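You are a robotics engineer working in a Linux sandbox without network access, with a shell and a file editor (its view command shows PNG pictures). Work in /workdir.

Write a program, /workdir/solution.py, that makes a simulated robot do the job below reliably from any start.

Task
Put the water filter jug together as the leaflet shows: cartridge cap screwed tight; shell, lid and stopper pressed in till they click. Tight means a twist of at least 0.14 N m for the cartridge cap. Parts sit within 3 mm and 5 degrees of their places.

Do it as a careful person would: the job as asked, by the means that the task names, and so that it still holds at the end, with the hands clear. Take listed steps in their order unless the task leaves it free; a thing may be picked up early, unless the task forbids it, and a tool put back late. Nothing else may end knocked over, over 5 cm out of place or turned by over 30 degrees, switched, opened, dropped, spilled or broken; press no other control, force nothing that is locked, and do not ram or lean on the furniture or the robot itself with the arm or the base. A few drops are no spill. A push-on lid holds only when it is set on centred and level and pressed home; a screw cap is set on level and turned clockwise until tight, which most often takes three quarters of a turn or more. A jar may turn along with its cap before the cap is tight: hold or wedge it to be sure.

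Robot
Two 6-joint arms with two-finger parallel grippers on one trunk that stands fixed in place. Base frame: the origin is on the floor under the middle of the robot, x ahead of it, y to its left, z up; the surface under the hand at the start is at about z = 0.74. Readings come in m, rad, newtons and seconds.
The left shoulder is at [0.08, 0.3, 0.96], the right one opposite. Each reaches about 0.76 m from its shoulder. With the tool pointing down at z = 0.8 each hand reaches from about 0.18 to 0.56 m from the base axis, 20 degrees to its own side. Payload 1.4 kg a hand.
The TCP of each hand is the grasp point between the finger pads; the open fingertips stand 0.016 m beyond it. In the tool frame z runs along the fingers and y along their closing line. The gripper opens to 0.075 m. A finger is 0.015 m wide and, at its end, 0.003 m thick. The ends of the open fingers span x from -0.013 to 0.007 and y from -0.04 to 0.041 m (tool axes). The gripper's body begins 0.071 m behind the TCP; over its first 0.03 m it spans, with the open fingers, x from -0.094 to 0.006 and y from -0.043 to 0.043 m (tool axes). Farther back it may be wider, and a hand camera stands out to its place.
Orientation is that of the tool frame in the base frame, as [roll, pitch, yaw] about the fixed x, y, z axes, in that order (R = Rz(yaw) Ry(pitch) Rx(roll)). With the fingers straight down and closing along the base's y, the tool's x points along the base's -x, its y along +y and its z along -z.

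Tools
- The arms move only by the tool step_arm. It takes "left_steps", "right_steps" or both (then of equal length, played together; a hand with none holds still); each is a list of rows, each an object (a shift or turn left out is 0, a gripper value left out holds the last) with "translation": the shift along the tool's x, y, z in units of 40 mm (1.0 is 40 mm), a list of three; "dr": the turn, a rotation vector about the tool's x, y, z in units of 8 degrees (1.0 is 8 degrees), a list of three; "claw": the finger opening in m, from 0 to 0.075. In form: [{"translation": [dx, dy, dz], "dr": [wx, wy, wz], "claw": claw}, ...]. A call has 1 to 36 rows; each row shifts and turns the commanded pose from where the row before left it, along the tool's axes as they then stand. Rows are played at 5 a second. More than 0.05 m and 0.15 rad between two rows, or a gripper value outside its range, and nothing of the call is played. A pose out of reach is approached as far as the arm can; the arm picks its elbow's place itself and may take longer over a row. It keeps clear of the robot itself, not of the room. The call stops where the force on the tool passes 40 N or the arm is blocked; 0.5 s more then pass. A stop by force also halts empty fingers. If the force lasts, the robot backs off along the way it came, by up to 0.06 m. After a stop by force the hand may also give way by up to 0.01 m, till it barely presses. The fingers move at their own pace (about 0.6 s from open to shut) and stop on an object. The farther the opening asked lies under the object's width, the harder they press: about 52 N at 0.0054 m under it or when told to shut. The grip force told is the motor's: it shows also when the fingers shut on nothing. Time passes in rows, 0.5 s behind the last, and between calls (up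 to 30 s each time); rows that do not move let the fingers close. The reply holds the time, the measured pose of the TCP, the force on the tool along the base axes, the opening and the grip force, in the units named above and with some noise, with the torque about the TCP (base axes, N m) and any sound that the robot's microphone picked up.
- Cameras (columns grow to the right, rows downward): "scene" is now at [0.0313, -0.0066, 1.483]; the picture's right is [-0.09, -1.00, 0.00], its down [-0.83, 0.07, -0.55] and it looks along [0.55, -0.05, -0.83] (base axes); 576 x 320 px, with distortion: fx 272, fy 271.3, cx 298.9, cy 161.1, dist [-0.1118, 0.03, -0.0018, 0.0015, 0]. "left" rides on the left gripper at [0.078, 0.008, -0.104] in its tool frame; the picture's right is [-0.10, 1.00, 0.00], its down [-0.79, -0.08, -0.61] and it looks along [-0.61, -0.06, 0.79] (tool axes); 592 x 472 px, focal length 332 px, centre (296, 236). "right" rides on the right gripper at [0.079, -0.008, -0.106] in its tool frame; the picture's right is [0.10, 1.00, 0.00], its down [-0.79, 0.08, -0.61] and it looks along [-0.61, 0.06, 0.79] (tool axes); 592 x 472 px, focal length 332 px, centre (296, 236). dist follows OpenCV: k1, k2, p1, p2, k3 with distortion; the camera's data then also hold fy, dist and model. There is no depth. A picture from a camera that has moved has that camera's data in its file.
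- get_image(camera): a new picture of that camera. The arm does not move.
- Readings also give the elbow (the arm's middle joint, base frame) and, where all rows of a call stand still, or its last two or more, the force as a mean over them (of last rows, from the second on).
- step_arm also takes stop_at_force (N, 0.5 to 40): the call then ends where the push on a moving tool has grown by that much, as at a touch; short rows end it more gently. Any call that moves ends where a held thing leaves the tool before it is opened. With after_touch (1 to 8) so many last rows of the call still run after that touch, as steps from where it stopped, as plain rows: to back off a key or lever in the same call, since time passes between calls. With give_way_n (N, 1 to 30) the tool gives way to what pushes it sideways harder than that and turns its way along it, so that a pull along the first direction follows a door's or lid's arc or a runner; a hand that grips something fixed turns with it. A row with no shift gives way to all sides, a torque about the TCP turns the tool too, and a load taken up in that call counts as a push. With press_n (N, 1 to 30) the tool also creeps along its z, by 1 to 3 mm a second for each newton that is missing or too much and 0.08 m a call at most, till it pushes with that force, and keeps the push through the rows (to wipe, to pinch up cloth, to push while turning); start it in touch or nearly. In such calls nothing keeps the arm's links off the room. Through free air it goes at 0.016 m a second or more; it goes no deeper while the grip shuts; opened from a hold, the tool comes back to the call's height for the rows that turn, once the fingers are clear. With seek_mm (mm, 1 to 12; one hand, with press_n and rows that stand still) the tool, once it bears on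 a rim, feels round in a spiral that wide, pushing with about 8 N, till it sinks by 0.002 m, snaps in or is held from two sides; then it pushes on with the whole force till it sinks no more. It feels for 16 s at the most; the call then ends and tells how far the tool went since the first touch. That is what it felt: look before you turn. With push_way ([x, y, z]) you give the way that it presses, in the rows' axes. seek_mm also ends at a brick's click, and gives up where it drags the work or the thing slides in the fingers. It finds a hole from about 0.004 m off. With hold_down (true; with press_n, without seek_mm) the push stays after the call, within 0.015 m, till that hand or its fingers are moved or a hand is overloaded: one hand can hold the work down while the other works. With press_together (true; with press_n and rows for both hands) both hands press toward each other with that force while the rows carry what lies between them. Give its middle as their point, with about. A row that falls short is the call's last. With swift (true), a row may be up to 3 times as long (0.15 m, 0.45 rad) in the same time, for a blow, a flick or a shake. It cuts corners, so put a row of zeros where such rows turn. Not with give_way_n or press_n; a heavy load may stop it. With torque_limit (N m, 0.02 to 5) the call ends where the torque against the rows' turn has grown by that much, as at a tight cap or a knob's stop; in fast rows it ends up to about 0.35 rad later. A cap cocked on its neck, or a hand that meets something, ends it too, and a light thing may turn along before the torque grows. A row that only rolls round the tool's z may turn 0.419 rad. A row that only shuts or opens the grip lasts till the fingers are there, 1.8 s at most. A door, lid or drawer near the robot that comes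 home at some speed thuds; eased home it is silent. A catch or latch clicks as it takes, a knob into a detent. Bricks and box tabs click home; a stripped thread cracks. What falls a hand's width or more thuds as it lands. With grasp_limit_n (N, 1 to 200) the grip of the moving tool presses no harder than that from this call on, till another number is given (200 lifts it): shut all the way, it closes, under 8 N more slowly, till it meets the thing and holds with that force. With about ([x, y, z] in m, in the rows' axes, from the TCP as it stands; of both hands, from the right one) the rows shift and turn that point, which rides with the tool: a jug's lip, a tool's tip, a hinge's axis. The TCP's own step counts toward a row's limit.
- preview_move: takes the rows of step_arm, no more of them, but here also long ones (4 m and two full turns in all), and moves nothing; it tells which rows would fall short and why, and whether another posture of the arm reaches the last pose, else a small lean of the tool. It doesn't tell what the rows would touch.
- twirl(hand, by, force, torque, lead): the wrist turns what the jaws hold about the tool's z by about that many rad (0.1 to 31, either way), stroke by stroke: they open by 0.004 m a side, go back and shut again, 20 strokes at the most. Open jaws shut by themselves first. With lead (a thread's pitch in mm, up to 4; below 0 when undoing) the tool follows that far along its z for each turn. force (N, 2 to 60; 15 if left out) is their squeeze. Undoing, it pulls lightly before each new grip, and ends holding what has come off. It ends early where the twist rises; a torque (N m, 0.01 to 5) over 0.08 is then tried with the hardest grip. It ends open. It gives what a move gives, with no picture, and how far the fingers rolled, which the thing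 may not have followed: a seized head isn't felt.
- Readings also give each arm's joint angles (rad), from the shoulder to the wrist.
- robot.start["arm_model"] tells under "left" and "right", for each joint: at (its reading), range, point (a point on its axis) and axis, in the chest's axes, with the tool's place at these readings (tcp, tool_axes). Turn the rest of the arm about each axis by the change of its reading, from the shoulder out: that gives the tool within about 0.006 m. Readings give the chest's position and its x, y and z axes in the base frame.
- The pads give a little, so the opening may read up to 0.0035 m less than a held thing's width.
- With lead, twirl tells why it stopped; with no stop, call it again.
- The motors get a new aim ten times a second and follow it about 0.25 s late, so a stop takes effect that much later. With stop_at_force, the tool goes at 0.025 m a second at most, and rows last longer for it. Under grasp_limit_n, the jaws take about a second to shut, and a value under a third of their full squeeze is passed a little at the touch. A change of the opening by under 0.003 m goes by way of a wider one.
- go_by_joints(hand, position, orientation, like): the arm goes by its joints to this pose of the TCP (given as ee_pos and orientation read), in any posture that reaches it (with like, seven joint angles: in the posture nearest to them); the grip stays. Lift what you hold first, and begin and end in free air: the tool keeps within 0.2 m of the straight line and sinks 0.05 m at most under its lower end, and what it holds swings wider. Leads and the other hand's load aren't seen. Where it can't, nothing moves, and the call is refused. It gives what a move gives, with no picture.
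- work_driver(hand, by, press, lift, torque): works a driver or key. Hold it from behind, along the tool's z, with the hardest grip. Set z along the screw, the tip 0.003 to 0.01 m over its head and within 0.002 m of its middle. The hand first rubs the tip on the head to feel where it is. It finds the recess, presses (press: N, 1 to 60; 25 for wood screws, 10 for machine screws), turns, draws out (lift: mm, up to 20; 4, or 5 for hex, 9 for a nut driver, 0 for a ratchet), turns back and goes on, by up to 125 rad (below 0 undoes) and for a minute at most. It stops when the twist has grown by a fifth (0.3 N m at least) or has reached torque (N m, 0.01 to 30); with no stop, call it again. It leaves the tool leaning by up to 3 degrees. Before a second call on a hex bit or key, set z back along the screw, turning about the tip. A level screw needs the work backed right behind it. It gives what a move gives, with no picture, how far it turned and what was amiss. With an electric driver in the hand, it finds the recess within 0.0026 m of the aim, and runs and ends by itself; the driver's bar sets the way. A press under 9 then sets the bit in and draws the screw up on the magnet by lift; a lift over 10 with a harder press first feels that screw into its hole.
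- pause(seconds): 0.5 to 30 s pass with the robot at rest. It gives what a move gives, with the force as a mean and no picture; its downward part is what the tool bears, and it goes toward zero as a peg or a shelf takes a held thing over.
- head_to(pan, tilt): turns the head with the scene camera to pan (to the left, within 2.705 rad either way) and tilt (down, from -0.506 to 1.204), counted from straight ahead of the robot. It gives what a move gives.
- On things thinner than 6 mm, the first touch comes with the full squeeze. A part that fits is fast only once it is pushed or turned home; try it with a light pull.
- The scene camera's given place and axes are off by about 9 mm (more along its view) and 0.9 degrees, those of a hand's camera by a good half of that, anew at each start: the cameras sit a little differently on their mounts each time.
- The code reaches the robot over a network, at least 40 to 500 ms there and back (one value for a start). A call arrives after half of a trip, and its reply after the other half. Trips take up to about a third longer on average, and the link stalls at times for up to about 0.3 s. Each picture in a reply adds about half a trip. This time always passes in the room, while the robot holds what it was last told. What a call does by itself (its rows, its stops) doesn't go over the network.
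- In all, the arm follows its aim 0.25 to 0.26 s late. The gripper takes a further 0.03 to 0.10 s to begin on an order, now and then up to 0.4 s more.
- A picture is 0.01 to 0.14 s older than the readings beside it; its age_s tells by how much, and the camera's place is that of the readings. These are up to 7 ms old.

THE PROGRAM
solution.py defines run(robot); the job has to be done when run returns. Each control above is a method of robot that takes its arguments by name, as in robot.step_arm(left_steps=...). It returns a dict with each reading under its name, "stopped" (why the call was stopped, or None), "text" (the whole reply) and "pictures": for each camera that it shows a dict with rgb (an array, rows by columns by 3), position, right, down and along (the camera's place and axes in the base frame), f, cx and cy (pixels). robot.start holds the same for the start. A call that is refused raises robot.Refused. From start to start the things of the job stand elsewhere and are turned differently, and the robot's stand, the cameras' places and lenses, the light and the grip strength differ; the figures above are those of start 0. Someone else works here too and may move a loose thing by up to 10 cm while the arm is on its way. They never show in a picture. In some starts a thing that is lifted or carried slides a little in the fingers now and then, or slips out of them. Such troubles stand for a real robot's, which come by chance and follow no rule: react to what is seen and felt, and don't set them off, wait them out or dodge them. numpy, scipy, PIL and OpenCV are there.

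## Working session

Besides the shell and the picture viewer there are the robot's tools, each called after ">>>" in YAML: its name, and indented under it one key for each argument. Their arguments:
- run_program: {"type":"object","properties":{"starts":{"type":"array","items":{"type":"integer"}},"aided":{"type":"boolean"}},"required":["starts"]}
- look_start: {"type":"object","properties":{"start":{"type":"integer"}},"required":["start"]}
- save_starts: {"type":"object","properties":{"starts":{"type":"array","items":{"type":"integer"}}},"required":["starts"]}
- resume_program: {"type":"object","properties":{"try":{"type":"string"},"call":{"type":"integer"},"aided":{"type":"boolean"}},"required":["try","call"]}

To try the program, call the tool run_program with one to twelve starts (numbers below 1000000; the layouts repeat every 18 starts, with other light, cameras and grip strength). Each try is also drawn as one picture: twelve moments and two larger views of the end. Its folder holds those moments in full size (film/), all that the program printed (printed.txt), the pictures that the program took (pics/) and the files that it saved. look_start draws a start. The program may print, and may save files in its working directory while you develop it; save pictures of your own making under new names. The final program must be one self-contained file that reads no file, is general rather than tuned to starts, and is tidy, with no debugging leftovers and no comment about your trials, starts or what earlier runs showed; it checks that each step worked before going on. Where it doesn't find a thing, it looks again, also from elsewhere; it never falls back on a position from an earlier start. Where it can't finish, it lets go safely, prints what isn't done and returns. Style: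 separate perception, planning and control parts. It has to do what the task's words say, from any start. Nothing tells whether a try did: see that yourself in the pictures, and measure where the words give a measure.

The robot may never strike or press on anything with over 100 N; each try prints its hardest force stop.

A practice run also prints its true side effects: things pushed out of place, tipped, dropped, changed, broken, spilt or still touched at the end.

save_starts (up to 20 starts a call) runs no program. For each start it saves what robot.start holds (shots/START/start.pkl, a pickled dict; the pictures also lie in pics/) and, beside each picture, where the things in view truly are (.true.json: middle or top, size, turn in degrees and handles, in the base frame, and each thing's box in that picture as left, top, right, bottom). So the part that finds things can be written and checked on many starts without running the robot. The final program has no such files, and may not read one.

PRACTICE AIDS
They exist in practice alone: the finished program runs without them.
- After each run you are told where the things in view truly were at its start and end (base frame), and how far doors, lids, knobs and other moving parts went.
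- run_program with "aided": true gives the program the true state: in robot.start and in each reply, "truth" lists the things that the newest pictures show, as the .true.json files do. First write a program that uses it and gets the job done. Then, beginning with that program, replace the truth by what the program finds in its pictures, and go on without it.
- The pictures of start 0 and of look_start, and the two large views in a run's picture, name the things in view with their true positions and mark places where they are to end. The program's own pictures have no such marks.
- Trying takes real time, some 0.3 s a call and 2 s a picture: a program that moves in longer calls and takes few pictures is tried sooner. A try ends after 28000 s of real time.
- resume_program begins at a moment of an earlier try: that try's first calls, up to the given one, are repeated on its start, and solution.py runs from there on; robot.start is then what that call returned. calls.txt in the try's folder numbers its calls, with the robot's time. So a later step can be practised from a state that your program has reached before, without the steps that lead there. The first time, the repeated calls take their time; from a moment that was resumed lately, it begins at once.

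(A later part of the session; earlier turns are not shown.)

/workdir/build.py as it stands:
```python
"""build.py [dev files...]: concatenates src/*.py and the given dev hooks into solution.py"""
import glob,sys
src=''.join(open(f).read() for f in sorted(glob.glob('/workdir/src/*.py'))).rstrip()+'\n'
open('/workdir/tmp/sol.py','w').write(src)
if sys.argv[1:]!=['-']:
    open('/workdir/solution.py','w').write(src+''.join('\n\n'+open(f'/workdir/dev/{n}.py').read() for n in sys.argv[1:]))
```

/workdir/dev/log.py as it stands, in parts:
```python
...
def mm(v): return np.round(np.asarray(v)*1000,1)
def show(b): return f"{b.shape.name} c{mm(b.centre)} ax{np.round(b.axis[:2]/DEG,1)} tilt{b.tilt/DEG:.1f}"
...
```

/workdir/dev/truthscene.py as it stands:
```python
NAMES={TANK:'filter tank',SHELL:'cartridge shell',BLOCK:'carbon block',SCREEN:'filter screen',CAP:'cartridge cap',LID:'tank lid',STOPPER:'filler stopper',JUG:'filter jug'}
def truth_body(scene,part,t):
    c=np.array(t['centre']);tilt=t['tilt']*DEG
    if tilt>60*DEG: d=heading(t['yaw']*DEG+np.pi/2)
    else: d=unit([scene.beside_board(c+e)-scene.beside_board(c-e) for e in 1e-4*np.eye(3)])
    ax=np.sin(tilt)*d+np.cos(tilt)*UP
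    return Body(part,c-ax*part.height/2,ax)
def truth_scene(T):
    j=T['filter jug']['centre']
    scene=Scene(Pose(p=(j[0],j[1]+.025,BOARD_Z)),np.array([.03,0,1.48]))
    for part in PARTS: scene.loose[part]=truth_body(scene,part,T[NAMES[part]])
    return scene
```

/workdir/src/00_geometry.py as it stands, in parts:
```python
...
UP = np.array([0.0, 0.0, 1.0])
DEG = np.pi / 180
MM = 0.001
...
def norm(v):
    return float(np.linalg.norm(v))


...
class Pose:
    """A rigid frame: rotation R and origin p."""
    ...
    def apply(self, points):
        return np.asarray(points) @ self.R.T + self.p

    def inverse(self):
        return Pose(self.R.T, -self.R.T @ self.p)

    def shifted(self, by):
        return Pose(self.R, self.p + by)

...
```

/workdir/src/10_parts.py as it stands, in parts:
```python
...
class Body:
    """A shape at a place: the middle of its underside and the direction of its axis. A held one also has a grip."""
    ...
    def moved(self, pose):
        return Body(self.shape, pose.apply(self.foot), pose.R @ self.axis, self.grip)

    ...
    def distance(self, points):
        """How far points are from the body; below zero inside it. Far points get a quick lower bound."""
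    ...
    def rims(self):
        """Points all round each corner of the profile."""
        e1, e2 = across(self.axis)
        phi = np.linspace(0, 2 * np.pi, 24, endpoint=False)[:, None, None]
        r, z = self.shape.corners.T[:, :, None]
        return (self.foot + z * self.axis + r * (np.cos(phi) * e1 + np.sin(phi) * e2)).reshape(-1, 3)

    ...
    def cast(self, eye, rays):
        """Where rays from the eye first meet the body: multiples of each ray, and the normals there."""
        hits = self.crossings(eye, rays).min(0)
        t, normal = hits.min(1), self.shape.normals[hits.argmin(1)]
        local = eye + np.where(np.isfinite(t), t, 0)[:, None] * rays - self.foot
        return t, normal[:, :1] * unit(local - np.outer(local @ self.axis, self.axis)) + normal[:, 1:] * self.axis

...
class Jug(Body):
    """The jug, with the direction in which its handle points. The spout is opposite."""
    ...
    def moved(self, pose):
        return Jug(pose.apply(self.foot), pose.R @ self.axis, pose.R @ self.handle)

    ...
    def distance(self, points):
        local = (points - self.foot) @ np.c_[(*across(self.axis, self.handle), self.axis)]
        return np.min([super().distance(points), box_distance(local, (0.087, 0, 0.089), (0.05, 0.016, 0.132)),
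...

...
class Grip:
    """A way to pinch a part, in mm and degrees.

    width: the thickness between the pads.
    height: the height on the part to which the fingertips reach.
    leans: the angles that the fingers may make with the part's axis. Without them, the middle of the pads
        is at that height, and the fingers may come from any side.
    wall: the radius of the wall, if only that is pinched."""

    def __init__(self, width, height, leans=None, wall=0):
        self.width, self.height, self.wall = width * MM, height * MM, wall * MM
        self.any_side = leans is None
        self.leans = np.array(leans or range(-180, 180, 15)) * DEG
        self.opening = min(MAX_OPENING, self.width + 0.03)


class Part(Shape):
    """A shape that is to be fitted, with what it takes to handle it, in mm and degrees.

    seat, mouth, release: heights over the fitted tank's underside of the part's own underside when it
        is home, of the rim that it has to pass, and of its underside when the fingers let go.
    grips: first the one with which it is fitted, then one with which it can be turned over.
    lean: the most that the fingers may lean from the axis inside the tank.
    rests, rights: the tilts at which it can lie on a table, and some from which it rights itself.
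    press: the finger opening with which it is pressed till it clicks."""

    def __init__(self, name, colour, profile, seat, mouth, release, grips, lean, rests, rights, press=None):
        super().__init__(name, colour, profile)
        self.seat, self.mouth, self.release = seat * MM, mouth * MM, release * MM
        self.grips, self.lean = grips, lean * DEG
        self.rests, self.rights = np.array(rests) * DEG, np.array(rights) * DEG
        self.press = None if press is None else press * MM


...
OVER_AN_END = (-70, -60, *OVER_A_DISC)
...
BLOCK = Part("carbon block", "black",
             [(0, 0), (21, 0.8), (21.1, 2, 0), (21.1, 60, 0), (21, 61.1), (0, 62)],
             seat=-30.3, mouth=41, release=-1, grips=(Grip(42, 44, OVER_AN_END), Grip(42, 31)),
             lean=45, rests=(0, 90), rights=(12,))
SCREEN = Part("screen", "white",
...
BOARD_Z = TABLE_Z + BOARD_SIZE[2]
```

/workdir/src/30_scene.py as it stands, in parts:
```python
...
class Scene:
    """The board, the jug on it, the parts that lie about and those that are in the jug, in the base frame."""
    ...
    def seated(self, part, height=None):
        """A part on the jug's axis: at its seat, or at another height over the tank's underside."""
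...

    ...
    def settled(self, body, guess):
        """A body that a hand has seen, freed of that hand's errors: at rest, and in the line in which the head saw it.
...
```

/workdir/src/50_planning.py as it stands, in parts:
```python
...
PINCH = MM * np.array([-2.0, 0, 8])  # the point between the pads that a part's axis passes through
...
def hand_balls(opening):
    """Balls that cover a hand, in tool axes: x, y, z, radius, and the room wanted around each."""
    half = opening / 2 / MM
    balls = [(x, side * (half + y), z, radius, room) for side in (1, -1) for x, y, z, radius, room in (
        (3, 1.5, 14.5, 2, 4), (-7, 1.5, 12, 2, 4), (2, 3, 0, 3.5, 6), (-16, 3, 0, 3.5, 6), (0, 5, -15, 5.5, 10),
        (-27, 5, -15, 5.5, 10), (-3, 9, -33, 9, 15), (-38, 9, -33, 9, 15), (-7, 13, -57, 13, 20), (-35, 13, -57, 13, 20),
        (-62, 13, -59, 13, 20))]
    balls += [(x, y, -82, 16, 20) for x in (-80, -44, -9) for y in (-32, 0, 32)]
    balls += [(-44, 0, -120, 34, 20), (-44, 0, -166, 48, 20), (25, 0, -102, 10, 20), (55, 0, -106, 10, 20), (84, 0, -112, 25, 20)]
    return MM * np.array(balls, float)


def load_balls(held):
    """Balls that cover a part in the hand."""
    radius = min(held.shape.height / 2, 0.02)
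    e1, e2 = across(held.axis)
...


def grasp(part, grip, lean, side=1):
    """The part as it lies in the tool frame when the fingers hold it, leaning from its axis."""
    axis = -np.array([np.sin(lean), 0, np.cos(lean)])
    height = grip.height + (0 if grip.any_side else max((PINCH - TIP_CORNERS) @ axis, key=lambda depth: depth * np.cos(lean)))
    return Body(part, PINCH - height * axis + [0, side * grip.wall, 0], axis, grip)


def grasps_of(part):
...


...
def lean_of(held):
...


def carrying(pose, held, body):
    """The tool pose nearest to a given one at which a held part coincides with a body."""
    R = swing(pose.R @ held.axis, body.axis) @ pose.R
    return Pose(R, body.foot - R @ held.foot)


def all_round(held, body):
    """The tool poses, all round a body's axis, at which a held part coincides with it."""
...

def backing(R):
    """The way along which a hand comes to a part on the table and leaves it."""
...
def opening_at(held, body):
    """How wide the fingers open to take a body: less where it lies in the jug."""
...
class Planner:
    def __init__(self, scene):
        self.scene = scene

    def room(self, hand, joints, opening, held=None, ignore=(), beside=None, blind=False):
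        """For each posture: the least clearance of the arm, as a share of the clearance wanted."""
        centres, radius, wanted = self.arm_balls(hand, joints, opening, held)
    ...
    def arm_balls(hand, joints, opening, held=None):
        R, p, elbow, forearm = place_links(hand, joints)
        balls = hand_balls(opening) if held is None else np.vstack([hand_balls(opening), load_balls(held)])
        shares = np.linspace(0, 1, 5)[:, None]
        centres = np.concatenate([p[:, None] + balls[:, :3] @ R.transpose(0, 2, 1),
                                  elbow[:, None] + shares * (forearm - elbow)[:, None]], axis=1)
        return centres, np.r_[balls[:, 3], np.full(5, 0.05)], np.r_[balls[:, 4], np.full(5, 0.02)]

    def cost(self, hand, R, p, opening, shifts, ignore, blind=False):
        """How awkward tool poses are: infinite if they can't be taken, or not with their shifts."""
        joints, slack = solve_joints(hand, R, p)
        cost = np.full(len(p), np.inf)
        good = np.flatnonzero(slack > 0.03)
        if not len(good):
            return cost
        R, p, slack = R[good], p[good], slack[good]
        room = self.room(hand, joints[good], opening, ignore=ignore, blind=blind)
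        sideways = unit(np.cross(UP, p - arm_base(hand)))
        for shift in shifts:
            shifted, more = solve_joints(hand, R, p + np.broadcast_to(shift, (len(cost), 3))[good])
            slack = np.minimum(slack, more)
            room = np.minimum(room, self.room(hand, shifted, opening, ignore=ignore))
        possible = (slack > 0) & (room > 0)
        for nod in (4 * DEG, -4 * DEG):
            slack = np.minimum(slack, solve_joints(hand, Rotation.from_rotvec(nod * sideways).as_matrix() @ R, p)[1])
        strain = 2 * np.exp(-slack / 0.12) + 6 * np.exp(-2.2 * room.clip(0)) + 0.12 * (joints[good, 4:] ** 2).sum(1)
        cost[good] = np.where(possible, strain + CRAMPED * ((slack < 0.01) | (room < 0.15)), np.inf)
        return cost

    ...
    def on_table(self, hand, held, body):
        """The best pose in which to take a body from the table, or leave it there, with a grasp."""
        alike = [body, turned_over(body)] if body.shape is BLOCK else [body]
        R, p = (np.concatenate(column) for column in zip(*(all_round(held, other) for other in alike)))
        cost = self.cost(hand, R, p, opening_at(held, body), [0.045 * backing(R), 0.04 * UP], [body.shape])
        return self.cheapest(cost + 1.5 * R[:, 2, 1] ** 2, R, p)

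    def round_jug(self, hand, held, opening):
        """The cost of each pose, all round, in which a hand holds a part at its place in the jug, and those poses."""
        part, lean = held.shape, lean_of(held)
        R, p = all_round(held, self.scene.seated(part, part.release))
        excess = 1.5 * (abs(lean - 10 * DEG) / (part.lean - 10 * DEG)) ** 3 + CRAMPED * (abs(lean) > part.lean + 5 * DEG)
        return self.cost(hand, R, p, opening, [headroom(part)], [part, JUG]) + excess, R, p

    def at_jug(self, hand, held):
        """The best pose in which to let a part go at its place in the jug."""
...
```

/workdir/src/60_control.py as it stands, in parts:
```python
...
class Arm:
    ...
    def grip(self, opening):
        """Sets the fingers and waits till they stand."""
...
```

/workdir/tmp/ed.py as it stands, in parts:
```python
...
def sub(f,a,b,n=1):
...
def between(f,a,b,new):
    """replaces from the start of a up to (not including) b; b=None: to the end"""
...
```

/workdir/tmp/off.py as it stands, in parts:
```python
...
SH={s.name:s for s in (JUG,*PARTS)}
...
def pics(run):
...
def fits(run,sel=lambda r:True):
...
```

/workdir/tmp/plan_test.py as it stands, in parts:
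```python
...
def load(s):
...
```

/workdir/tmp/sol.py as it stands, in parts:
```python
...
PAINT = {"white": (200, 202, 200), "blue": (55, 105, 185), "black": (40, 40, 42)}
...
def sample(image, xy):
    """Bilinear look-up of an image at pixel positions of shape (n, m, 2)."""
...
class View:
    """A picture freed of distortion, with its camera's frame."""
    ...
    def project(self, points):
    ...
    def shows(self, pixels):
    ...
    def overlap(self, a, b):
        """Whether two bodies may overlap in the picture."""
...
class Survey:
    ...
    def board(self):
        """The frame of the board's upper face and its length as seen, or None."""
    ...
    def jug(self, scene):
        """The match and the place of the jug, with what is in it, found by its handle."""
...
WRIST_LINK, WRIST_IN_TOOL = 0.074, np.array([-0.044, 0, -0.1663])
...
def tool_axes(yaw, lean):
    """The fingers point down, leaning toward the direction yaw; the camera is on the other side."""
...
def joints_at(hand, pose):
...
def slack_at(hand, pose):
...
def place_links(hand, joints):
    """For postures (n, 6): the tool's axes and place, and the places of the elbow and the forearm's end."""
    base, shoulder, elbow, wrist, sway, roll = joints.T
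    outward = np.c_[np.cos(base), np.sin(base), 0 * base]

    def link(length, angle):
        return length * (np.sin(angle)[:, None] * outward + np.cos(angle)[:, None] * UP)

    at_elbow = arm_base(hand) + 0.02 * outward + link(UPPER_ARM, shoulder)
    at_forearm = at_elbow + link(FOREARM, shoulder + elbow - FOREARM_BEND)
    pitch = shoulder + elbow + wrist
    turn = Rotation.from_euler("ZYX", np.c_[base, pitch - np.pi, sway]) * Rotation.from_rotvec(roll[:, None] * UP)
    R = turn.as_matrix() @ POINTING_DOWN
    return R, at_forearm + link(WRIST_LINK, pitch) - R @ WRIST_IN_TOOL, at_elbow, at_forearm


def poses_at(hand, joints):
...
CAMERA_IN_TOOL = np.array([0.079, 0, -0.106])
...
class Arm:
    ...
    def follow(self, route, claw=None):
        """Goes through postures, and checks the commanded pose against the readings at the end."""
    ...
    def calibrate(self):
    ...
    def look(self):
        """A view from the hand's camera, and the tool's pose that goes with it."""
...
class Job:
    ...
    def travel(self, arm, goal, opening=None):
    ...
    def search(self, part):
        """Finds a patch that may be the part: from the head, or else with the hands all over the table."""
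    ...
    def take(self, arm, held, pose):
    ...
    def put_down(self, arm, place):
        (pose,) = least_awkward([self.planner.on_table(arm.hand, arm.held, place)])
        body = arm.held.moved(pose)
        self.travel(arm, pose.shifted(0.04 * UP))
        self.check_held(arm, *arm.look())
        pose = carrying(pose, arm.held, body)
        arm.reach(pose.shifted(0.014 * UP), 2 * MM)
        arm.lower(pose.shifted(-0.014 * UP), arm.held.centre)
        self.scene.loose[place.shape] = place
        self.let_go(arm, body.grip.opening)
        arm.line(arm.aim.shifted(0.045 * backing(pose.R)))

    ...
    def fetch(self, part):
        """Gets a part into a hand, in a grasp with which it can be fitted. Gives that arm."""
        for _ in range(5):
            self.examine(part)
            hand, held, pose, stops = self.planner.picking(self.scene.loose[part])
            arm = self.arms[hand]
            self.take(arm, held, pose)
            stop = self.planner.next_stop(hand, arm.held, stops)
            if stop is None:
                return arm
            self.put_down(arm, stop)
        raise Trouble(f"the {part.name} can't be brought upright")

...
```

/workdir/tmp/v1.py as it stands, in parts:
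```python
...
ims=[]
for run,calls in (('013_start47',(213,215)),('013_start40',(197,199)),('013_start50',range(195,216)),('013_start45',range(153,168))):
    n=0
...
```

```bash
cd /workdir/tmp; cat cover.py; cat > st.py <<'E'
from off import *
def state(run,call):
    S=pickle.load(open(f'/workdir/runs/{run}/states.pkl','rb'));st=S[max(k for k in S if k<=call)]
    B=lambda b:b and Body(SH[b[0]],b[1],b[2],SH[b[0]].grips[b[3]])
    s=Scene(Pose(*st['board']),np.array(st['eye']));s.jug=Jug(*st['jug']);s.loose={SH[b[0]]:B(b) for b in st['loose']};s.inserted=[SH[n] for n in st['inserted']]
    return s,st
def tight(pl,hand,pose,opening,ignore):
    c,r,w=pl.arm_balls(hand,joints_at(hand,pose)[None],opening);d=pl.scene.distance(c[0],ignore)-r
    i=np.argsort(d/w)[:3];return [(mm(pose.inverse().apply(c[0][k])).round().tolist(),round(d[k]*1000,1)) for k in i]
E
cat > a1.py <<'E'
from st import *
s,st=state('013_start45',163);print(mm(s.jug.foot),mm(s.board.p))
for v,r in fits('013_start45',lambda r:r['pic']==163): body=s.settled(r['found'][0],r['start'][0])
print(show(body));s.loose[BLOCK]=body;pl=Planner(s)
rows=[]
for hand,held in grasps_of(BLOCK):
    c,pose=pl.on_table(hand,held,body)
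    if np.isfinite(c): rows.append((c,hand,held,pose))
for c,hand,held,pose in sorted(rows,key=lambda r:r[0])[:14]: print(f'{c:.1f}',hand,BLOCK.grips.index(held.grip),round(lean_of(held)/DEG),'z',pose.R[:,2],'x',pose.R[:,0],round(slack_at(hand,pose),2),tight(pl,hand,pose,.072,[BLOCK])[:2],round(pl.at_jug(hand,held)[0],1))
E
OMP_NUM_THREADS=1 python a1.py; ls ../runs/013_start45/film
```

```text
"""cover.py: plans for each part of each layout"""
import sys,json,glob,time
from sol import *
exec(open('/workdir/dev/truthscene.py').read())
def scene_of(n):
    return truth_scene({t['name']:t for f in glob.glob(f'/workdir/shots/{n}/pics/*.true.json') for t in json.load(open(f))['things']})
def chain(sc,part):
    P=Planner(sc);out=[];worst=0
    for _ in range(6):
        try: hand,held,pose,stops=P.picking(sc.loose[part])
        except Trouble: return ' '.join(out+['DEAD']),np.inf
        c=P.on_table(hand,held,sc.loose[part])[0];stop=P.next_stop(hand,held,stops)
        c2=P.at_jug(hand,held)[0] if stop is None else P.on_table(hand,held,stop)[0];worst=max(worst,c,c2)
        out.append(f"{hand[0]}{'' if held.grip is part.grips[0] else 'W'}{lean_of(held)/DEG:.0f}({c:.0f})>{'J' if stop is None else int(round(stop.tilt/DEG))}({c2:.0f})")
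        if stop is None: return ' '.join(out),worst
        sc.loose[part]=sc.lying(part,stop.centre,UP) if np.abs(part.rights-stop.tilt).min()<DEG else stop
    return ' '.join(out+['LOOP']),np.inf
if __name__=='__main__':
  for n in map(int,sys.argv[1:]):
    sc=scene_of(n);t0=time.time();res=[]
    for part in PARTS:
        txt,w=chain(sc,part)
        if ' ' in txt or w>4: res.append(f'{part.name.split()[-1]}: {txt}')
        del sc.loose[part];sc.inserted.append(part)
    print(n,f'{time.time()-t0:.0f}s',' | '.join(res),flush=True)
[445.3  82.8 756. ] [445.2  88.6 756. ]
carbon block c[292.2 -11.3 761.1] ax[57.2 -3.7] tilt90.0
1.1 right 1 75 z [-0.2  0.2 -0.9] x [-1.   0.   0.3] 0.82 [([-80.0, 32.0, -82.0], np.float64(18.4)), ([-44.0, 0.0, -166.0], np.float64(19.2))] inf
1.1 right 1 -105 z [-0.2  0.2 -0.9] x [-1.   0.   0.3] 0.82 [([-80.0, 32.0, -82.0], np.float64(18.4)), ([-44.0, -0.0, -166.0], np.float64(19.2))] inf
2.3 left 1 75 z [-0.2  0.2 -0.9] x [-1.   0.   0.3] 0.22 [([-80.0, 32.0, -82.0], np.float64(18.4)), ([-44.0, 0.0, -166.0], np.float64(19.2))] inf
2.3 left 1 -105 z [-0.2  0.2 -0.9] x [-1.   0.   0.3] 0.22 [([-80.0, 32.0, -82.0], np.float64(18.4)), ([-44.0, -0.0, -166.0], np.float64(19.2))] inf
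24.6 left 1 90 z [-0.  -0.2 -1. ] x [-1.   0.1  0. ] 0.99 [([84.0, -0.0, -112.0], np.float64(2.7)), ([-80.0, 32.0, -82.0], np.float64(10.3))] inf
24.6 left 1 -90 z [-0.  -0.2 -1. ] x [-1.   0.1 -0. ] 0.99 [([84.0, 0.0, -112.0], np.float64(2.7)), ([-80.0, 32.0, -82.0], np.float64(10.3))] inf
24.6 right 1 90 z [-0.  -0.2 -1. ] x [-1.   0.1  0. ] 0.62 [([84.0, -0.0, -112.0], np.float64(2.7)), ([-80.0, 32.0, -82.0], np.float64(10.3))] inf
24.6 right 1 -90 z [-0.  -0.2 -1. ] x [-1.   0.1 -0. ] 0.62 [([84.0, -0.0, -112.0], np.float64(2.7)), ([-80.0, 32.0, -82.0], np.float64(10.3))] inf
00_0s.png
01_38s.png
02_89s.png
03_151s.png
04_262s.png
05_395s.png
06_538s.png
07_619s.png
08_670s.png
09_846s.png
10_1003s.png
11_1201s.png
```

```bash
cd /workdir; ./lg 013_start38 186 235 "check_held|take |TROUBLE|put_down|insert" | cut -c1-130; ./lg 013_start43 232 275 "check_held|take |TROUBLE|put_down|insert" | cut -c1-130; for s in 37 38 42 43 44 45 47 50 51; do echo "== $s"; grep -E "twist|TRUTH|screw" runs/013_start$s/log.txt | awk '/screw/{on=1} on' | python3 -c "
import sys,re
out=[];last=None
for l in sys.stdin:
    if 'twist' in l: out.append('['+l.split('twist')[1].strip()+']')
    elif 'TRUTH' in l and ' cap ' in l:
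        j=re.search(r'jug \[(.*?)\] (\S+)',l);y={n:int(v) for n,v in re.findall(r'(\w+) \[[^]]*\] y(-?\d+)',l)}
        t=f\"j{float(j.group(2)):.0f} t{y['tank']} s{y['shell']} d{(y['cap']-y['shell'])%360}\"
        if t!=last: out.append(t)
        last=t
print(out[0],'...',' '.join(out[-7:]))
"; done
```

```text
[188 t317] check_held 0.83 carbon block c[296.7 78.8 806 ] ax[1.1 1.9] tilt2.2 moved [1.2 -2.1 2.9]
[188 t317] TROUBLE in fetch : neither hand can get there
[190 t321] put_down left carbon block c[520.6 399 787 ] ax[0 0.] tilt0.0
[192 t329] check_held 0.86 carbon block c[517.8 398.5 826.4] ax[0.5 0.1] tilt0.5 moved [-0.1 0 0.1]
[212 t359] take left carbon block c[8 0 29.4] ax[-24.2 -0 ] tilt155.0 
[214 t362] take 0.88 carbon block c[523.7 398.4 785.3] ax[-1 -0.1] tilt1.0 moved [-10.6 -0.6 -1.7]
[216 t365] take 0.86 carbon block c[523.5 398.9 785.3] ax[-1.3 -0.2] tilt1.4 moved [-0.2 0.5 0 ]
[223 t374] check_held 0.85 carbon block c[518.7 397.3 815.2] ax[-0.5 0.2] tilt0.6 moved [0.2 -0 1.7]
[223 t374] insert left
[225 t380] check_held 0.85 carbon block c[443 140.8 1003.5] ax[0.1 -0.2] tilt0.2 moved [-0.1 0 0 ]
[229 t386] check_held 0.64 carbon block c[440.8 140.5 958 ] ax[0.6 0 ] tilt0.6 moved [-0.7 0.3 0.3]
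[234 t335] check_held 0.88 carbon block c[420.2 -79.2 829.1] ax[-0.2 2.2] tilt2.3 moved [0.4 0.2 2.9]
[234 t335] TROUBLE in fetch : neither hand can get there
[236 t339] put_down left carbon block c[345.1 -132.9 771 ] ax[0 0.] tilt0.0
[238 t343] check_held 0.78 carbon block c[347.5 -129.8 806 ] ax[0 2.6] tilt2.6 moved [-0.2 0.4 -0.6]
[254 t368] take left carbon block c[9.9 0 28.7] ax[-28.6 -0 ] tilt150.0 
[257 t380] take 0.81 carbon block c[350.6 -136 781.5] ax[-1.4 4.5] tilt4.7 moved [2.7 -19.8 10.5]
[260 t383] take 0.78 carbon block c[347.7 -136.1 781.4] ax[-1.1 4.8] tilt4.9 moved [-2.9 -0.1 -0 ]
[267 t392] check_held 0.81 carbon block c[344.1 -132.5 810.3] ax[-0.6 4 ] tilt4.1 moved [-1.2 2 0.1]
[267 t392] insert left
[269 t397] check_held 0.84 carbon block c[494.3 92.9 1000.1] ax[0.2 0.2] tilt0.3 moved [-0.3 0.2 0.1]
[275 t404] check_held 0.68 carbon block c[496.2 86 965.5] ax[-2.1 1.7] tilt2.7 moved [-0.6 0.3 0.2]
== 37
j-90 t-110 s-150 d184 ... j-92 t-112 s-152 d143 [20:7 20:8 20:1 20:4] j-92 t-112 s-152 d62 [20:8 20:10 19:21 8:STOP] j-99 t-117 s-160 d3 [1:STOP] j-98 t-117 s-161 d4
== 38
j-90 t-109 s-145 d208 ... j-90 t-109 s-145 d176 [20:11 20:6 20:9 20:8] j-90 t-109 s-145 d97 [19:1 19:6 19:15 17:STOP] j-91 t-109 s-150 d28 [1:STOP] j-91 t-108 s-150 d27
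== 42
j-90 t-99 s-52 d329 ... [9:STOP] j-98 t-106 s-66 d149 [9:STOP] j-107 t-113 s-75 d150 [2:STOP] j-109 t-114 s-77 d150 j-108 t-114 s-77 d150
== 43
j-90 t-110 s157 d299 ... [20:4 20:8 20:9 20:6] j-90 t-110 s157 d181 [20:8 20:8 19:24 9:STOP] j-91 t-111 s152 d118 [2:STOP] j-92 t-111 s151 d119 j-92 t-110 s152 d118
== 44
j-83 t-46 s-177 d287 ... j-85 t-43 s179 d105 j-85 t-43 s178 d106 [2:STOP] j-85 t-44 s178 d104 [3:STOP] j-88 t-46 s173 d107 j-88 t-45 s173 d107
== 45
j-98 t-106 s-78 d104 ... [19:7 19:3 19:13 11:STOP] j-98 t-105 s-79 d291 [9:STOP] j-98 t-105 s-81 d284 [8:STOP] j-98 t-111 s-88 d284 j-98 t-111 s-89 d285
== 47
j-90 t45 s-36 d143 ... j-90 t45 s-36 d40 [20:8 19:13 19:11 18:18] j-90 t45 s-40 d329 [3:STOP] j-90 t47 s-38 d323 [1:STOP] j-90 t47 s-39 d323
== 50
j-90 t52 s156 d93 ... [19:4 20:5 20:2 20:9] j-91 t52 s156 d342 [19:3 20:5 19:16 8:STOP] j-91 t53 s156 d277 [4:STOP] j-88 t55 s157 d272 j-88 t55 s156 d273
== 51
j-90 t112 s113 d126 ... j-90 t112 s113 d31 [19:10 19:8 19:11 18:15] j-92 t110 s111 d318 [9:STOP] j-92 t112 s110 d310 [8:STOP] j-92 t110 s106 d306
```

```bash
cd /workdir/tmp; cat > a2.py <<'E'
from st import *
import re
s,st=state('013_start45',163);pl=Planner(s)
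M={int(l.split()[0]):l for l in open('../runs/013_start45/moves.txt')}
for n,jy in ((165,89.5),(167,89.5),(168,100.8),(181,100.8),(184,108.3),(197,108.3),(199,127.6),(211,127.6),(214,127.6),(217,127.6),(219,136)):
    if n not in M: continue
    q=np.array(re.search(r' q \[(.*?)\]',M[n]).group(1).split(),float)*DEG
    s.jug=Jug([.443,jy/1000,BOARD_Z],UP,[0,-1,0]);pose=poses_at('right',q)[0]
    print(n,jy,mm(pose.p),'z',np.round(pose.R[:,2]/DEG),'q',np.round(q/DEG),[(a,float(b)) for a,b in tight(pl,'right',pose,.072,[BLOCK])[:2]],M[n].split('dq')[1].strip())
E
OMP_NUM_THREADS=1 python a2.py; python - <<'E'
from off import *
P=pics('013_start45')
cv2.imwrite('v1.png',np.hstack([cv2.resize(cv2.imread(P[n])[::-1,::-1],None,fx=.7,fy=.7,interpolation=cv2.INTER_AREA) for n in (166,215)]))
print(cv2.imread('../runs/013_start45/film/06_538s.png').shape)
E
```

```text
165 89.5 [298.8 -20.3 814.3] z [-14.  12. -54.] q [ 37.  40.  94.  50.  19. -39.] [([-80.0, 32.0, -82.0], 20.8), ([-62.0, 49.0, -59.0], 22.4)] [  3   0   5 -10   7  -3]
167 89.5 [296.4  -0.9 803. ] z [-15.  14. -53.] q [ 39.  43.  92.  47.  21. -40.] [([-80.0, 32.0, -82.0], 11.8), ([-62.0, 49.0, -59.0], 13.5)] [11 29  7  8  2  0]
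168 100.8 [298.5   3.7 801.4] z [-14.  15. -53.] q [ 39.  44.  92.  47.  21. -41.] [([-62.0, 49.0, -59.0], 15.2), ([-80.0, 32.0, -82.0], 17.1)] [14 41 21 25  3  2]
181 100.8 [297.4 -21.4 813.7] z [-14.  13. -54.] q [ 37.  40.  95.  49.  19. -38.] [([-80.0, 32.0, -82.0], 22.0), ([-62.0, 49.0, -59.0], 32.9)] [ 3  3 -4 -6  7 -1]
184 108.3 [297.3   3.3 800.9] z [-15.  15. -53.] q [ 39.  44.  92.  46.  22. -40.] [([-80.0, 32.0, -82.0], 21.4), ([-62.0, 49.0, -59.0], 21.9)] [11 37 19 28  2  2]
197 108.3 [298.4 -13.3 816.9] z [-14.   4. -55.] q [ 40.  45.  84.  60.  12. -43.] [([-80.0, 32.0, -82.0], 20.9), ([-62.0, 49.0, -59.0], 26.1)] [  1  15 -10   5   3   0]
199 127.6 [298.7   4.9 804.8] z [-14.   6. -55.] q [ 42.  48.  82.  57.  14. -45.] [([-80.0, 32.0, -82.0], 19.9), ([-44.0, 0.0, -166.0], 25.1)] [ 9 34 12 17  7  0]
211 127.6 [304.3 -14.8 811.5] z [-28.   8. -49.] q [ 36.  58.  69.  73.  23. -33.] [([-80.0, 32.0, -82.0], 5.1), ([-44.0, 0.0, -166.0], 9.7)] [-6  4 -8  9  4 -1]
214 127.6 [291.5  -5.5 791.8] z [-29.   9. -49.] q [ 37.  59.  72.  69.  25. -35.] [([-44.0, 0.0, -166.0], 2.9), ([-80.0, 32.0, -82.0], 14.8)] [  6   0  11 -11   3  -7]
217 127.6 [280.9  -3.7 769. ] z [-28.   8. -50.] q [ 39.  59.  78.  62.  24. -37.] [([-44.0, 0.0, -166.0], 8.3), ([-25.0, 24.0, -234.0], 10.8)] [  8 -14  -2  -7 -10  -4]
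219 136 [282.4  -0.8 770.7] z [-27.   8. -50.] q [ 39.  59.  77.  62.  24. -37.] [([-44.0, -0.0, -166.0], 12.0), ([-38.0, -45.0, -33.0], 11.6)] [  5 -11   0  -4  -5  -2]
(400, 640, 3)
```

View /workdir/runs/013_start45/film/06_538s.png

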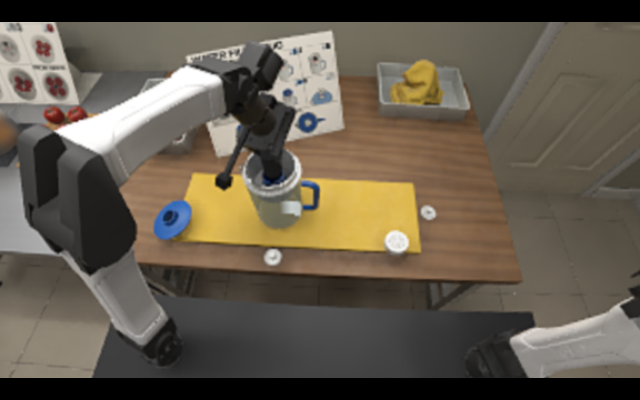

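```bash
cd /workdir; cat > dev/exp2.py <<'E'
def run(robot):
    job=D['job']=Job(robot);L,R=job.arms['left'],job.arms['right'];shots=[]
    for a in (L,R): a.calibrate()
    def go(a,pose): a.follow([joints_at(a.hand,a.aim),joints_at(a.hand,pose)])
    go(L,Pose(tool_axes(0,0),(0.40,0.22,1.0)))
    go(R,Pose(tool_axes(85*DEG,50*DEG),(0.42,-0.12,1.08)))
    def snap(tag):
        v,_=R.look();shots.append((tag,v.rgb.astype(np.uint8),v.camera.R,v.camera.p,v.f,v.middle,joints_at('left',L.pose),L.opening))
    snap('side')
    go(L,Pose(tool_axes(-90*DEG,0),(0.40,0.22,1.0)));snap('rolled')
    go(L,Pose(tool_axes(-45*DEG,0),(0.33,0.07,1.0)));snap('near')
    pickle.dump(shots,open('arm.pkl','wb'))
E
python build.py truthscene log exp2; cd tmp; python -c "
from sol import *
for h,p in (('left',Pose(tool_axes(0,0),(0.40,0.22,1.0))),('right',Pose(tool_axes(85*DEG,50*DEG),(0.42,-0.12,1.08))),('left',Pose(tool_axes(-90*DEG,0),(0.40,0.22,1.0))),('left',Pose(tool_axes(-45*DEG,0),(0.33,0.07,1.0)))): print(slack_at(h,p),p.apply(CAMERA_IN_TOOL))"
```

```text
0.015887471914428186 [0.321 0.22  1.106]
0.2490551126143079 [ 0.4084971  -0.2514787   1.08761798]
0.0750646040484928 [0.4   0.299 1.106]
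-4.40465948008395e-05 [0.27413856 0.12586144 1.106     ]
```

```bash
cd /workdir; sed -i 's/0.40,0.22,1.0)/0.38,0.24,0.96)/g; s/(0.42,-0.12,1.08)/(0.43,-0.03,1.2)/; /near/d' dev/exp2.py; python build.py truthscene log exp2; cd tmp; python -c "
from sol import *
print(slack_at('right',Pose(tool_axes(85*DEG,50*DEG),(0.43,-0.03,1.2))))"
```

```text
-0.25
```

>>> run_program:
  starts: [0]
  aided: true

```text
start 0: the program crashed; ended at 11 s after 9 calls; force stops 0; side effects: none; picture: runs/014_start0/film.png
truly, at the start (base frame, m): filter tank middle [0.462, 0.239, 0.792], turned 175.0 degrees; carbon block middle [0.373, -0.276, 0.771], turned 171.0 degrees; filter screen middle [0.58, -0.069, 0.75], turned 124.0 degrees; cartridge shell middle [0.598, 0.028, 0.777], turned 41.0 degrees; cartridge cap middle [0.363, -0.081, 0.769], turned 75.0 degrees; tank lid middle [0.499, 0.416, 0.77], turned -107.0 degrees; filler stopper middle [0.297, 0.349, 0.754], turned -112.0 degrees; filter jug middle [0.442, 0.065, 0.841], turned -90.0 degrees; filter board middle [0.442, 0.09, 0.748], turned -90.0 degrees; red napkin middle [0.703, 0.562, 0.775], its own corners [[0.661, 0.551, 0.753], [0.752, 0.497, 0.746], [0.83, 0.563, 0.763], [0.657, 0.668, 0.745]], 40% lying open
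truly, at the end (base frame, m): filter tank middle [0.462, 0.239, 0.792], turned 175.0 degrees; carbon block middle [0.373, -0.276, 0.771], turned 171.0 degrees; filter screen middle [0.58, -0.069, 0.75], turned 124.0 degrees; cartridge shell middle [0.598, 0.028, 0.777], turned 41.0 degrees; cartridge cap middle [0.363, -0.081, 0.769], turned 75.0 degrees; tank lid middle [0.499, 0.416, 0.77], turned -107.0 degrees; filler stopper middle [0.297, 0.349, 0.754], turned -112.0 degrees; filter jug middle [0.442, 0.065, 0.841], turned -90.0 degrees; filter board middle [0.442, 0.09, 0.748], turned -90.0 degrees
Traceback (most recent call last):
  File "solution.py", line 2096, in run
    go(R,Pose(tool_axes(85*DEG,50*DEG),(0.43,-0.03,1.2)))
    ~~^^^^^^^^^^^^^^^^^^^^^^^^^^^^^^^^^^^^^^^^^^^^^^^^^^^
  File "solution.py", line 2094, in go
    def go(a,pose): a.follow([joints_at(a.hand,a.aim),joints_at(a.hand,pose)])
                    ~~~~~~~~^^^^^^^^^^^^^^^^^^^^^^^^^^^^^^^^^^^^^^^^^^^^^^^^^^
  File "solution.py", line 1390, in follow
    self.glide(poses_at(self.hand, np.array([np.interp(marks, length, column) for column in joints.T]).T), claw)
    ~~~~~~~~~~^^^^^^^^^^^^^^^^^^^^^^^^^^^^^^^^^^^^^^^^^^^^^^^^^^^^^^^^^^^^^^^^^^^^^^^^^^^^^^^^^^^^^^^^^^^^^^^^^^
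  File "solution.py", line 1374, in glide
    stopped = self.play(poses, claw)
  File "solution.py", line 1355, in play
    raise Trouble("the pose is out of reach")
<run_path>.Trouble: the pose is out of reach
```

```bash
cd /workdir; sed -i 's/0.38,0.24,0.96)/0.38,0.26,0.885)/g; s/(0.43,-0.03,1.2)/(0.42,0.0,1.1)/; s/85\*DEG,50\*DEG/85*DEG,56*DEG/' dev/exp2.py; python build.py truthscene log exp2; cd tmp; python -c "
from sol import *
print(slack_at('right',Pose(tool_axes(85*DEG,56*DEG),(0.42,0,1.1))))"
```

```text
0.5672722547163969
```

>>> run_program:
  starts: [0]
  aided: true

```text
start 0: the program ran to its end; ended at 20 s after 13 calls; force stops 0; side effects: none; picture: runs/015_start0/film.png
truly, at the start (base frame, m): filter tank middle [0.462, 0.239, 0.792], turned 175.0 degrees; carbon block middle [0.373, -0.276, 0.771], turned 171.0 degrees; filter screen middle [0.58, -0.069, 0.75], turned 124.0 degrees; cartridge shell middle [0.598, 0.028, 0.777], turned 41.0 degrees; cartridge cap middle [0.363, -0.081, 0.769], turned 75.0 degrees; tank lid middle [0.499, 0.416, 0.77], turned -107.0 degrees; filler stopper middle [0.297, 0.349, 0.754], turned -112.0 degrees; filter jug middle [0.442, 0.065, 0.841], turned -90.0 degrees; filter board middle [0.442, 0.09, 0.748], turned -90.0 degrees; red napkin middle [0.703, 0.562, 0.775], its own corners [[0.661, 0.551, 0.753], [0.752, 0.497, 0.746], [0.83, 0.563, 0.763], [0.657, 0.668, 0.745]], 40% lying open
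truly, at the end (base frame, m): filter tank middle [0.462, 0.239, 0.792], turned 175.0 degrees; carbon block middle [0.373, -0.276, 0.771], turned 171.0 degrees; filter screen middle [0.58, -0.069, 0.75], turned 124.0 degrees; cartridge shell middle [0.598, 0.028, 0.777], turned 41.0 degrees; cartridge cap middle [0.363, -0.081, 0.769], turned 75.0 degrees; tank lid middle [0.499, 0.416, 0.77], turned -107.0 degrees; filler stopper middle [0.297, 0.349, 0.754], turned -112.0 degrees; filter jug middle [0.442, 0.065, 0.841], turned -90.0 degrees; filter board middle [0.442, 0.09, 0.748], turned -90.0 degrees
```

```bash
cd /workdir/tmp; cat > a3.py <<'E'
from st import *
ims=[]
for tag,rgb,R,p,f,mid,q,op in pickle.load(open('../runs/015_start0/arm.pkl','rb')):
    v=View(dict(rgb=rgb,f=f,cx=mid[0]+.5,cy=mid[1]+.5),Pose(R,p),zoom=2)
    c,r,w=Planner.arm_balls('left',q[None],op);im=(255*(v.rgb[:,:,::-1]/255)**.55).astype(np.uint8).copy()
    for a,b in zip(c[0],r): cv2.circle(im,tuple(v.project(a).astype(int)),int(b*v.f/((a-p)@R[:,2])),(0,255,0),1)
    u=v.project(poses_at('left',q)[0].apply([-.03,0,-.13])).astype(int);im=np.pad(im,((300,300),(300,300),(0,0)))
    ims.append(im[u[1]+10:u[1]+590,u[0]+60:u[0]+540][::-1,::-1])
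cv2.imwrite('v1.png',np.hstack(ims))
E
OMP_NUM_THREADS=1 python a3.py
```

```text
(no output)
```

View /workdir/tmp/v1.png

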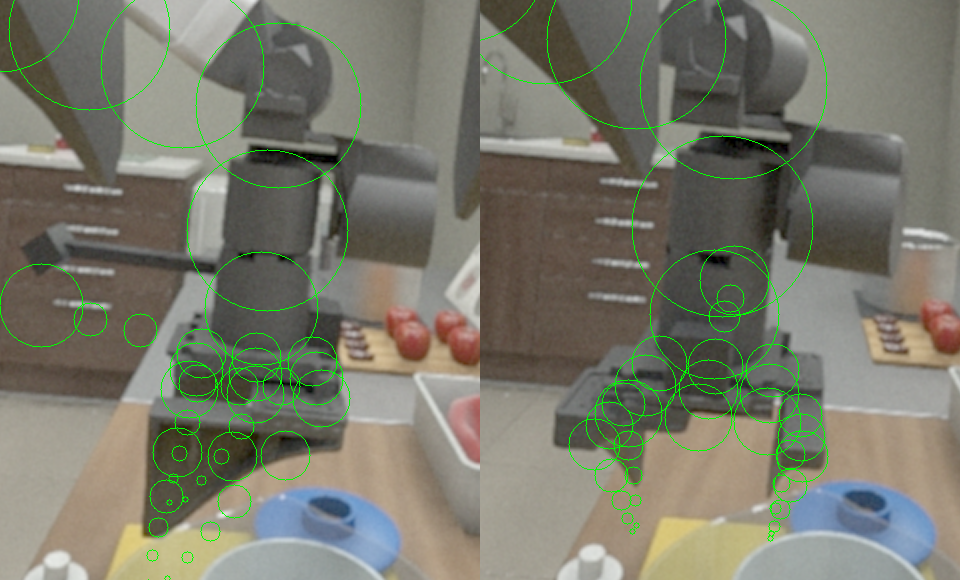

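```bash
cd /workdir/tmp; cat ed.py; python - <<'E'
from ed import *
sub('40_','''    """For postures (n, 6): the tool's axes and place, and the places of the elbow and the forearm's end."""''','''    """For postures (n, 6): the tool's axes and place, and five places along the forearm and two on the wrist's motor."""''')
sub('40_','''    return R, at_forearm + link(WRIST_LINK, pitch) - R @ WRIST_IN_TOOL, at_elbow, at_forearm''','''    at_wrist = at_forearm + link(WRIST_LINK, pitch)
    places = [*np.linspace(at_elbow, at_forearm, 5), *(at_wrist + link(length, pitch - np.pi / 2) for length in (0.055, 0.082))]
    return R, at_wrist - R @ WRIST_IN_TOOL, np.stack(places, axis=1)''')
between('50_','''        R, p, elbow, forearm = place_links(hand, joints)''','''    def cost(self''','''        R, p, places = place_links(hand, joints)
        balls = hand_balls(opening) if held is None else np.vstack([hand_balls(opening), load_balls(held)])
        centres = np.concatenate([p[:, None] + balls[:, :3] @ R.transpose(0, 2, 1), places], axis=1)
        return centres, np.r_[balls[:, 3], [0.048] * 5, [0.036] * 2], np.r_[balls[:, 4], [0.03] * 7]

''')
sub('50_','''    balls += [(x, y, -82, 16, 20) for x in (-80, -44, -9) for y in (-32, 0, 32)]
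    balls += [(-44, 0, -120, 34, 20), (-44, 0, -166, 48, 20), (25, 0, -102, 10, 20), (55, 0, -106, 10, 20), (84, 0, -112, 25, 20)]''','''    balls += [(x, y, -82, 16, 22) for x in (-80, -44, -9) for y in (-32, 0, 32)]
    balls += [(-44, 0, -120, 34, 25), (-44, 0, -170, 38, 30), (20, 0, -120, 10, 25), (55, 0, -120, 10, 25), (87, 0, -117, 22, 25)]''')
E
grep -n "def cost" ../src/50_planning.py; cd ..; python build.py -; cd tmp; (OMP_NUM_THREADS=1 python cover.py 0 1 2 3 4 5 6 7 8 > c1.txt & OMP_NUM_THREADS=1 python cover.py 9 10 11 12 13 14 15 16 17 > c2.txt; wait; cat c1.txt c2.txt)
```

```text
import glob,os
def _f(f):
    if f.startswith('/'): return f
    return '/workdir/'+f if os.path.isfile('/workdir/'+f) else glob.glob(f'/workdir/src/*{f}*')[0]
def sub(f,a,b,n=1):
    f=_f(f);s=open(f).read(); assert a in s,(f,a); open(f,'w').write(s.replace(a,b) if n==0 else s.replace(a,b,n))
def between(f,a,b,new):
    """replaces from the start of a up to (not including) b; b=None: to the end"""
    f=_f(f);s=open(f).read();i=s.index(a);j=len(s) if b is None else s.index(b,i+1);open(f,'w').write(s[:i]+new+s[j:])
110:    def cost(self, hand, R, p, opening, shifts, ignore, blind=False):
0 3s shell: r50(0)>0(0) l25(0)>J(2)
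1 27s block: l-40(2)>0(0) l25(0)>J(1) | screen: r70(0)>25(0) l20(0)>J(0)
2 6s shell: l-45(0)>0(0) l20(0)>J(1) | cap: l45(3)>0(0) l20(0)>J(1)
3 1s 
4 8s block: r-60(0)>0(1) l30(0)>J(1) | screen: r50(5)>J(4)
5 3s shell: r55(0)>0(0) l20(0)>J(1)
6 9s shell: r40(0)>0(0) l25(0)>J(2) | block: r55(2)>0(0) l30(0)>J(1) | cap: r15(0)>0(0) l20(0)>J(1)
7 20s shell: r-45(0)>0(0) l25(0)>J(2) | screen: r70(0)>25(0) l30(0)>J(1)
8 24s block: rW75(2)>12(4) r35(0)>J(2)
9 24s shell: r45(0)>0(0) l20(0)>J(2) | block: lW75(2)>12(4) l25(0)>J(1)
10 1s 
11 7s block: r55(1)>0(0) r25(0)>J(1) | cap: r-40(2)>0(1) r20(0)>J(1)
12 1s 
13 1s 
14 16s shell: l-40(1)>0(0) l20(0)>J(1) | screen: l70(5)>25(1) l20(0)>J(0) | lid: l-40(1)>0(1) l20(0)>J(0)
15 5s block: r-60(0)>0(1) r30(0)>J(1)
16 1s cap: r40(0)>J(4)
17 8s block: r-60(0)>0(1) r35(0)>J(2) | screen: l0(1)>0(0) l25(0)>J(0)
```

```bash
cd /workdir/tmp; python - <<'E'
from ed import *
sub('10_','''    wall: the radius of the wall, if only that is pinched."""

    def __init__(self, width, height, leans=None, wall=0):
        self.width, self.height, self.wall = width * MM, height * MM, wall * MM''','''    wall: the radius of the wall, if only that is pinched.
    lengthwise: whether the pads are on the part's two ends instead."""

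    def __init__(self, width, height, leans=None, wall=0, lengthwise=False):
        self.width, self.height, self.wall, self.lengthwise = width * MM, height * MM, wall * MM, lengthwise''')
sub('10_','''grips=(Grip(42, 44, OVER_AN_END), Grip(42, 31)),
''','''grips=(Grip(42, 44, OVER_AN_END), Grip(42, 31), Grip(62, 31, [0], lengthwise=True)),
''')
sub('10_','then one with which it can be turned over.','then those with which it can be moved or turned over.')
sub('50_','''    """The part as it lies in the tool frame when the fingers hold it, leaning from its axis."""
''','''    """The part as it lies in the tool frame when the fingers hold it, leaning from its axis."""
    if grip.lengthwise:
        return Body(part, PINCH - [0, grip.height, 0], [0, 1, 0], grip)
''')
sub('50_','''def carrying(pose''','''def as_planned(held):
    """A held part without the millimetres by which the fingers have missed their grip."""
    return grasp(held.shape, held.grip, lean_of(held), np.sign(held.foot[1]))


def carrying(pose''')
sub('50_','''        self.scene = scene

    def room''','''        self.scene = scene
        self.failed = []  # hands and poses with which taking a part did not work

    def room''')
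sub('50_','''all_round(held, other) for other in alike)))
        cost = self.cost(hand, R, p, opening_at(held, body), [0.045 * backing(R), 0.04 * UP], [body.shape])
''','''all_round(as_planned(held), other) for other in alike)))
        cost = self.cost(hand, R, p, opening_at(held, body), [0.045 * backing(R), 0.04 * UP], [body.shape])
        for other, pose in self.failed:
            same = (np.linalg.norm(p - pose.p, axis=1) < 0.04) & ((R * pose.R).sum((1, 2)) > 1 + 2 * np.cos(17 * DEG))
            cost += 4 * same * (other == hand)
''')
sub('50_','''        R, p = all_round(held, self.scene.seated(part, part.release))''','''        R, p = all_round(as_planned(held), self.scene.seated(part, part.release))''')
sub('70_','''        body = arm.held.moved(pose)
        self.travel(arm, pose.shifted(0.04 * UP))''','''        body = as_planned(arm.held).moved(pose)
        self.travel(arm, pose.shifted(0.04 * UP))''')
sub('70_','''            self.take(arm, held, pose)
            stop =''','''            self.planner.failed.append((hand, pose))
            self.take(arm, held, pose)
            self.planner.failed.pop()
            stop =''')
E
cd ..; python build.py -; cd tmp; cat > a4.py <<'E'
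from off import *
import collections
def inner(view,body,others):
    hull=view.project(body.rims());c=hull.mean(0)
    px=np.vstack([c+s*(hull[::max(1,len(hull)//50)]-c) for s in (.4,.85)]);px=px[view.shows(px)]
    rays=view.rays(px);t=body.cast(view.camera.p,rays)[0];ok=np.isfinite(t)
    for o in others:
        if o.shape.colour in PAINT and view.overlap(body,o): ok&=o.cast(view.camera.p,rays)[0]>t
    return sample(view.smooth,px[ok][None])[0] if ok.any() else None
S=collections.defaultdict(list)
for run in sorted(os.listdir('../runs')):
    if run[:3] not in('013','010'): continue
    for v,r in fits(run,lambda r:r['label'] in('examine','take')):
        c=inner(v,r['found'][0],r['others'])
        if c is None or r['match']<.4: continue
        c=c+10;ref=np.median(v.rgb[v.free>0].mean(1))+10
        S[r['name']].append((np.median(c[:,2]/c[:,0]),np.median(c.mean(1)),np.median(c.mean(1))/ref,run[-2:],r['pic'],r['match']))
pickle.dump(S,open('col.pkl','wb'))
for n,a in S.items():
    A=np.array([x[:3] for x in a]);print(n,len(a),*[np.round(np.percentile(A[:,k],[0,3,10,50,90,97,100]),2).tolist() for k in range(3)])
    print('    low',[(round(float(x[0]),2),int(x[1]),x[3],x[4]) for x in sorted(a)[:5]])
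E
OMP_NUM_THREADS=1 python a4.py
```

```text
tank 55 [0.79, 0.81, 0.87, 0.93, 1.02, 1.04, 1.07] [122.27, 123.62, 134.6, 157.83, 183.77, 187.57, 199.83] [0.96, 1.01, 1.03, 1.12, 1.2, 1.22, 1.23]
    low [(0.79, 134, '19', 28), (0.81, 147, '19', 26), (0.81, 138, '19', 24), (0.84, 124, '44', 28), (0.87, 169, '26', 28)]
cartridge shell 76 [1.32, 1.48, 1.59, 2.08, 2.64, 2.86, 2.88] [40.4, 44.83, 47.92, 64.41, 107.09, 115.32, 143.05] [0.39, 0.4, 0.42, 0.56, 0.97, 1.07, 1.09]
    low [(1.32, 48, '45', 83), (1.45, 52, '45', 81), (1.47, 44, '43', 105), (1.51, 40, '42', 92), (1.52, 47, '45', 79)]
carbon block 85 [0.56, 0.63, 0.73, 0.91, 1.05, 1.07, 1.1] [17.78, 22.67, 24.73, 40.38, 64.88, 77.1, 86.7] [0.15, 0.19, 0.21, 0.36, 0.54, 0.58, 0.67]
    low [(0.56, 29, '21', 167), (0.57, 27, '21', 169), (0.61, 25, '42', 177), (0.65, 27, '21', 165), (0.68, 30, '28', 136)]
screen 81 [0.61, 0.62, 0.85, 0.91, 0.99, 1.03, 1.05] [42.72, 47.79, 98.28, 154.35, 195.55, 202.86, 210.0] [0.53, 0.55, 0.85, 1.12, 1.62, 1.66, 1.81]
    low [(0.61, 43, '50', 255), (0.62, 47, '50', 212), (0.62, 42, '50', 257), (0.63, 48, '50', 214), (0.79, 75, '50', 287)]
cartridge cap 51 [0.89, 0.9, 0.9, 0.97, 1.05, 1.06, 1.07] [132.94, 135.32, 149.01, 198.99, 253.08, 259.44, 262.43] [1.06, 1.18, 1.29, 1.58, 1.84, 1.95, 2.07]
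    low [(0.89, 232, '47', 340), (0.9, 162, '50', 356), (0.9, 214, '47', 344), (0.9, 218, '51', 253), (0.9, 236, '47', 342)]
stopper 31 [0.8, 0.85, 0.87, 0.94, 1.01, 1.03, 1.05] [93.71, 110.58, 118.29, 171.77, 205.75, 210.48, 216.62] [0.89, 0.92, 1.05, 1.28, 1.51, 1.6, 1.7]
    low [(0.8, 143, '42', 609), (0.85, 167, '42', 607), (0.87, 151, '51', 523), (0.87, 192, '42', 605), (0.88, 161, '50', 578)]
lid 27 [1.9, 1.92, 1.96, 2.35, 2.75, 2.8, 2.8] [74.03, 82.54, 90.66, 105.23, 124.26, 128.04, 129.34] [0.67, 0.68, 0.78, 0.86, 0.93, 0.96, 0.96]
    low [(1.9, 110, '50', 531), (1.93, 108, '50', 533), (1.94, 99, '50', 535), (1.98, 101, '44', 524), (2.02, 127, '51', 478)]
```

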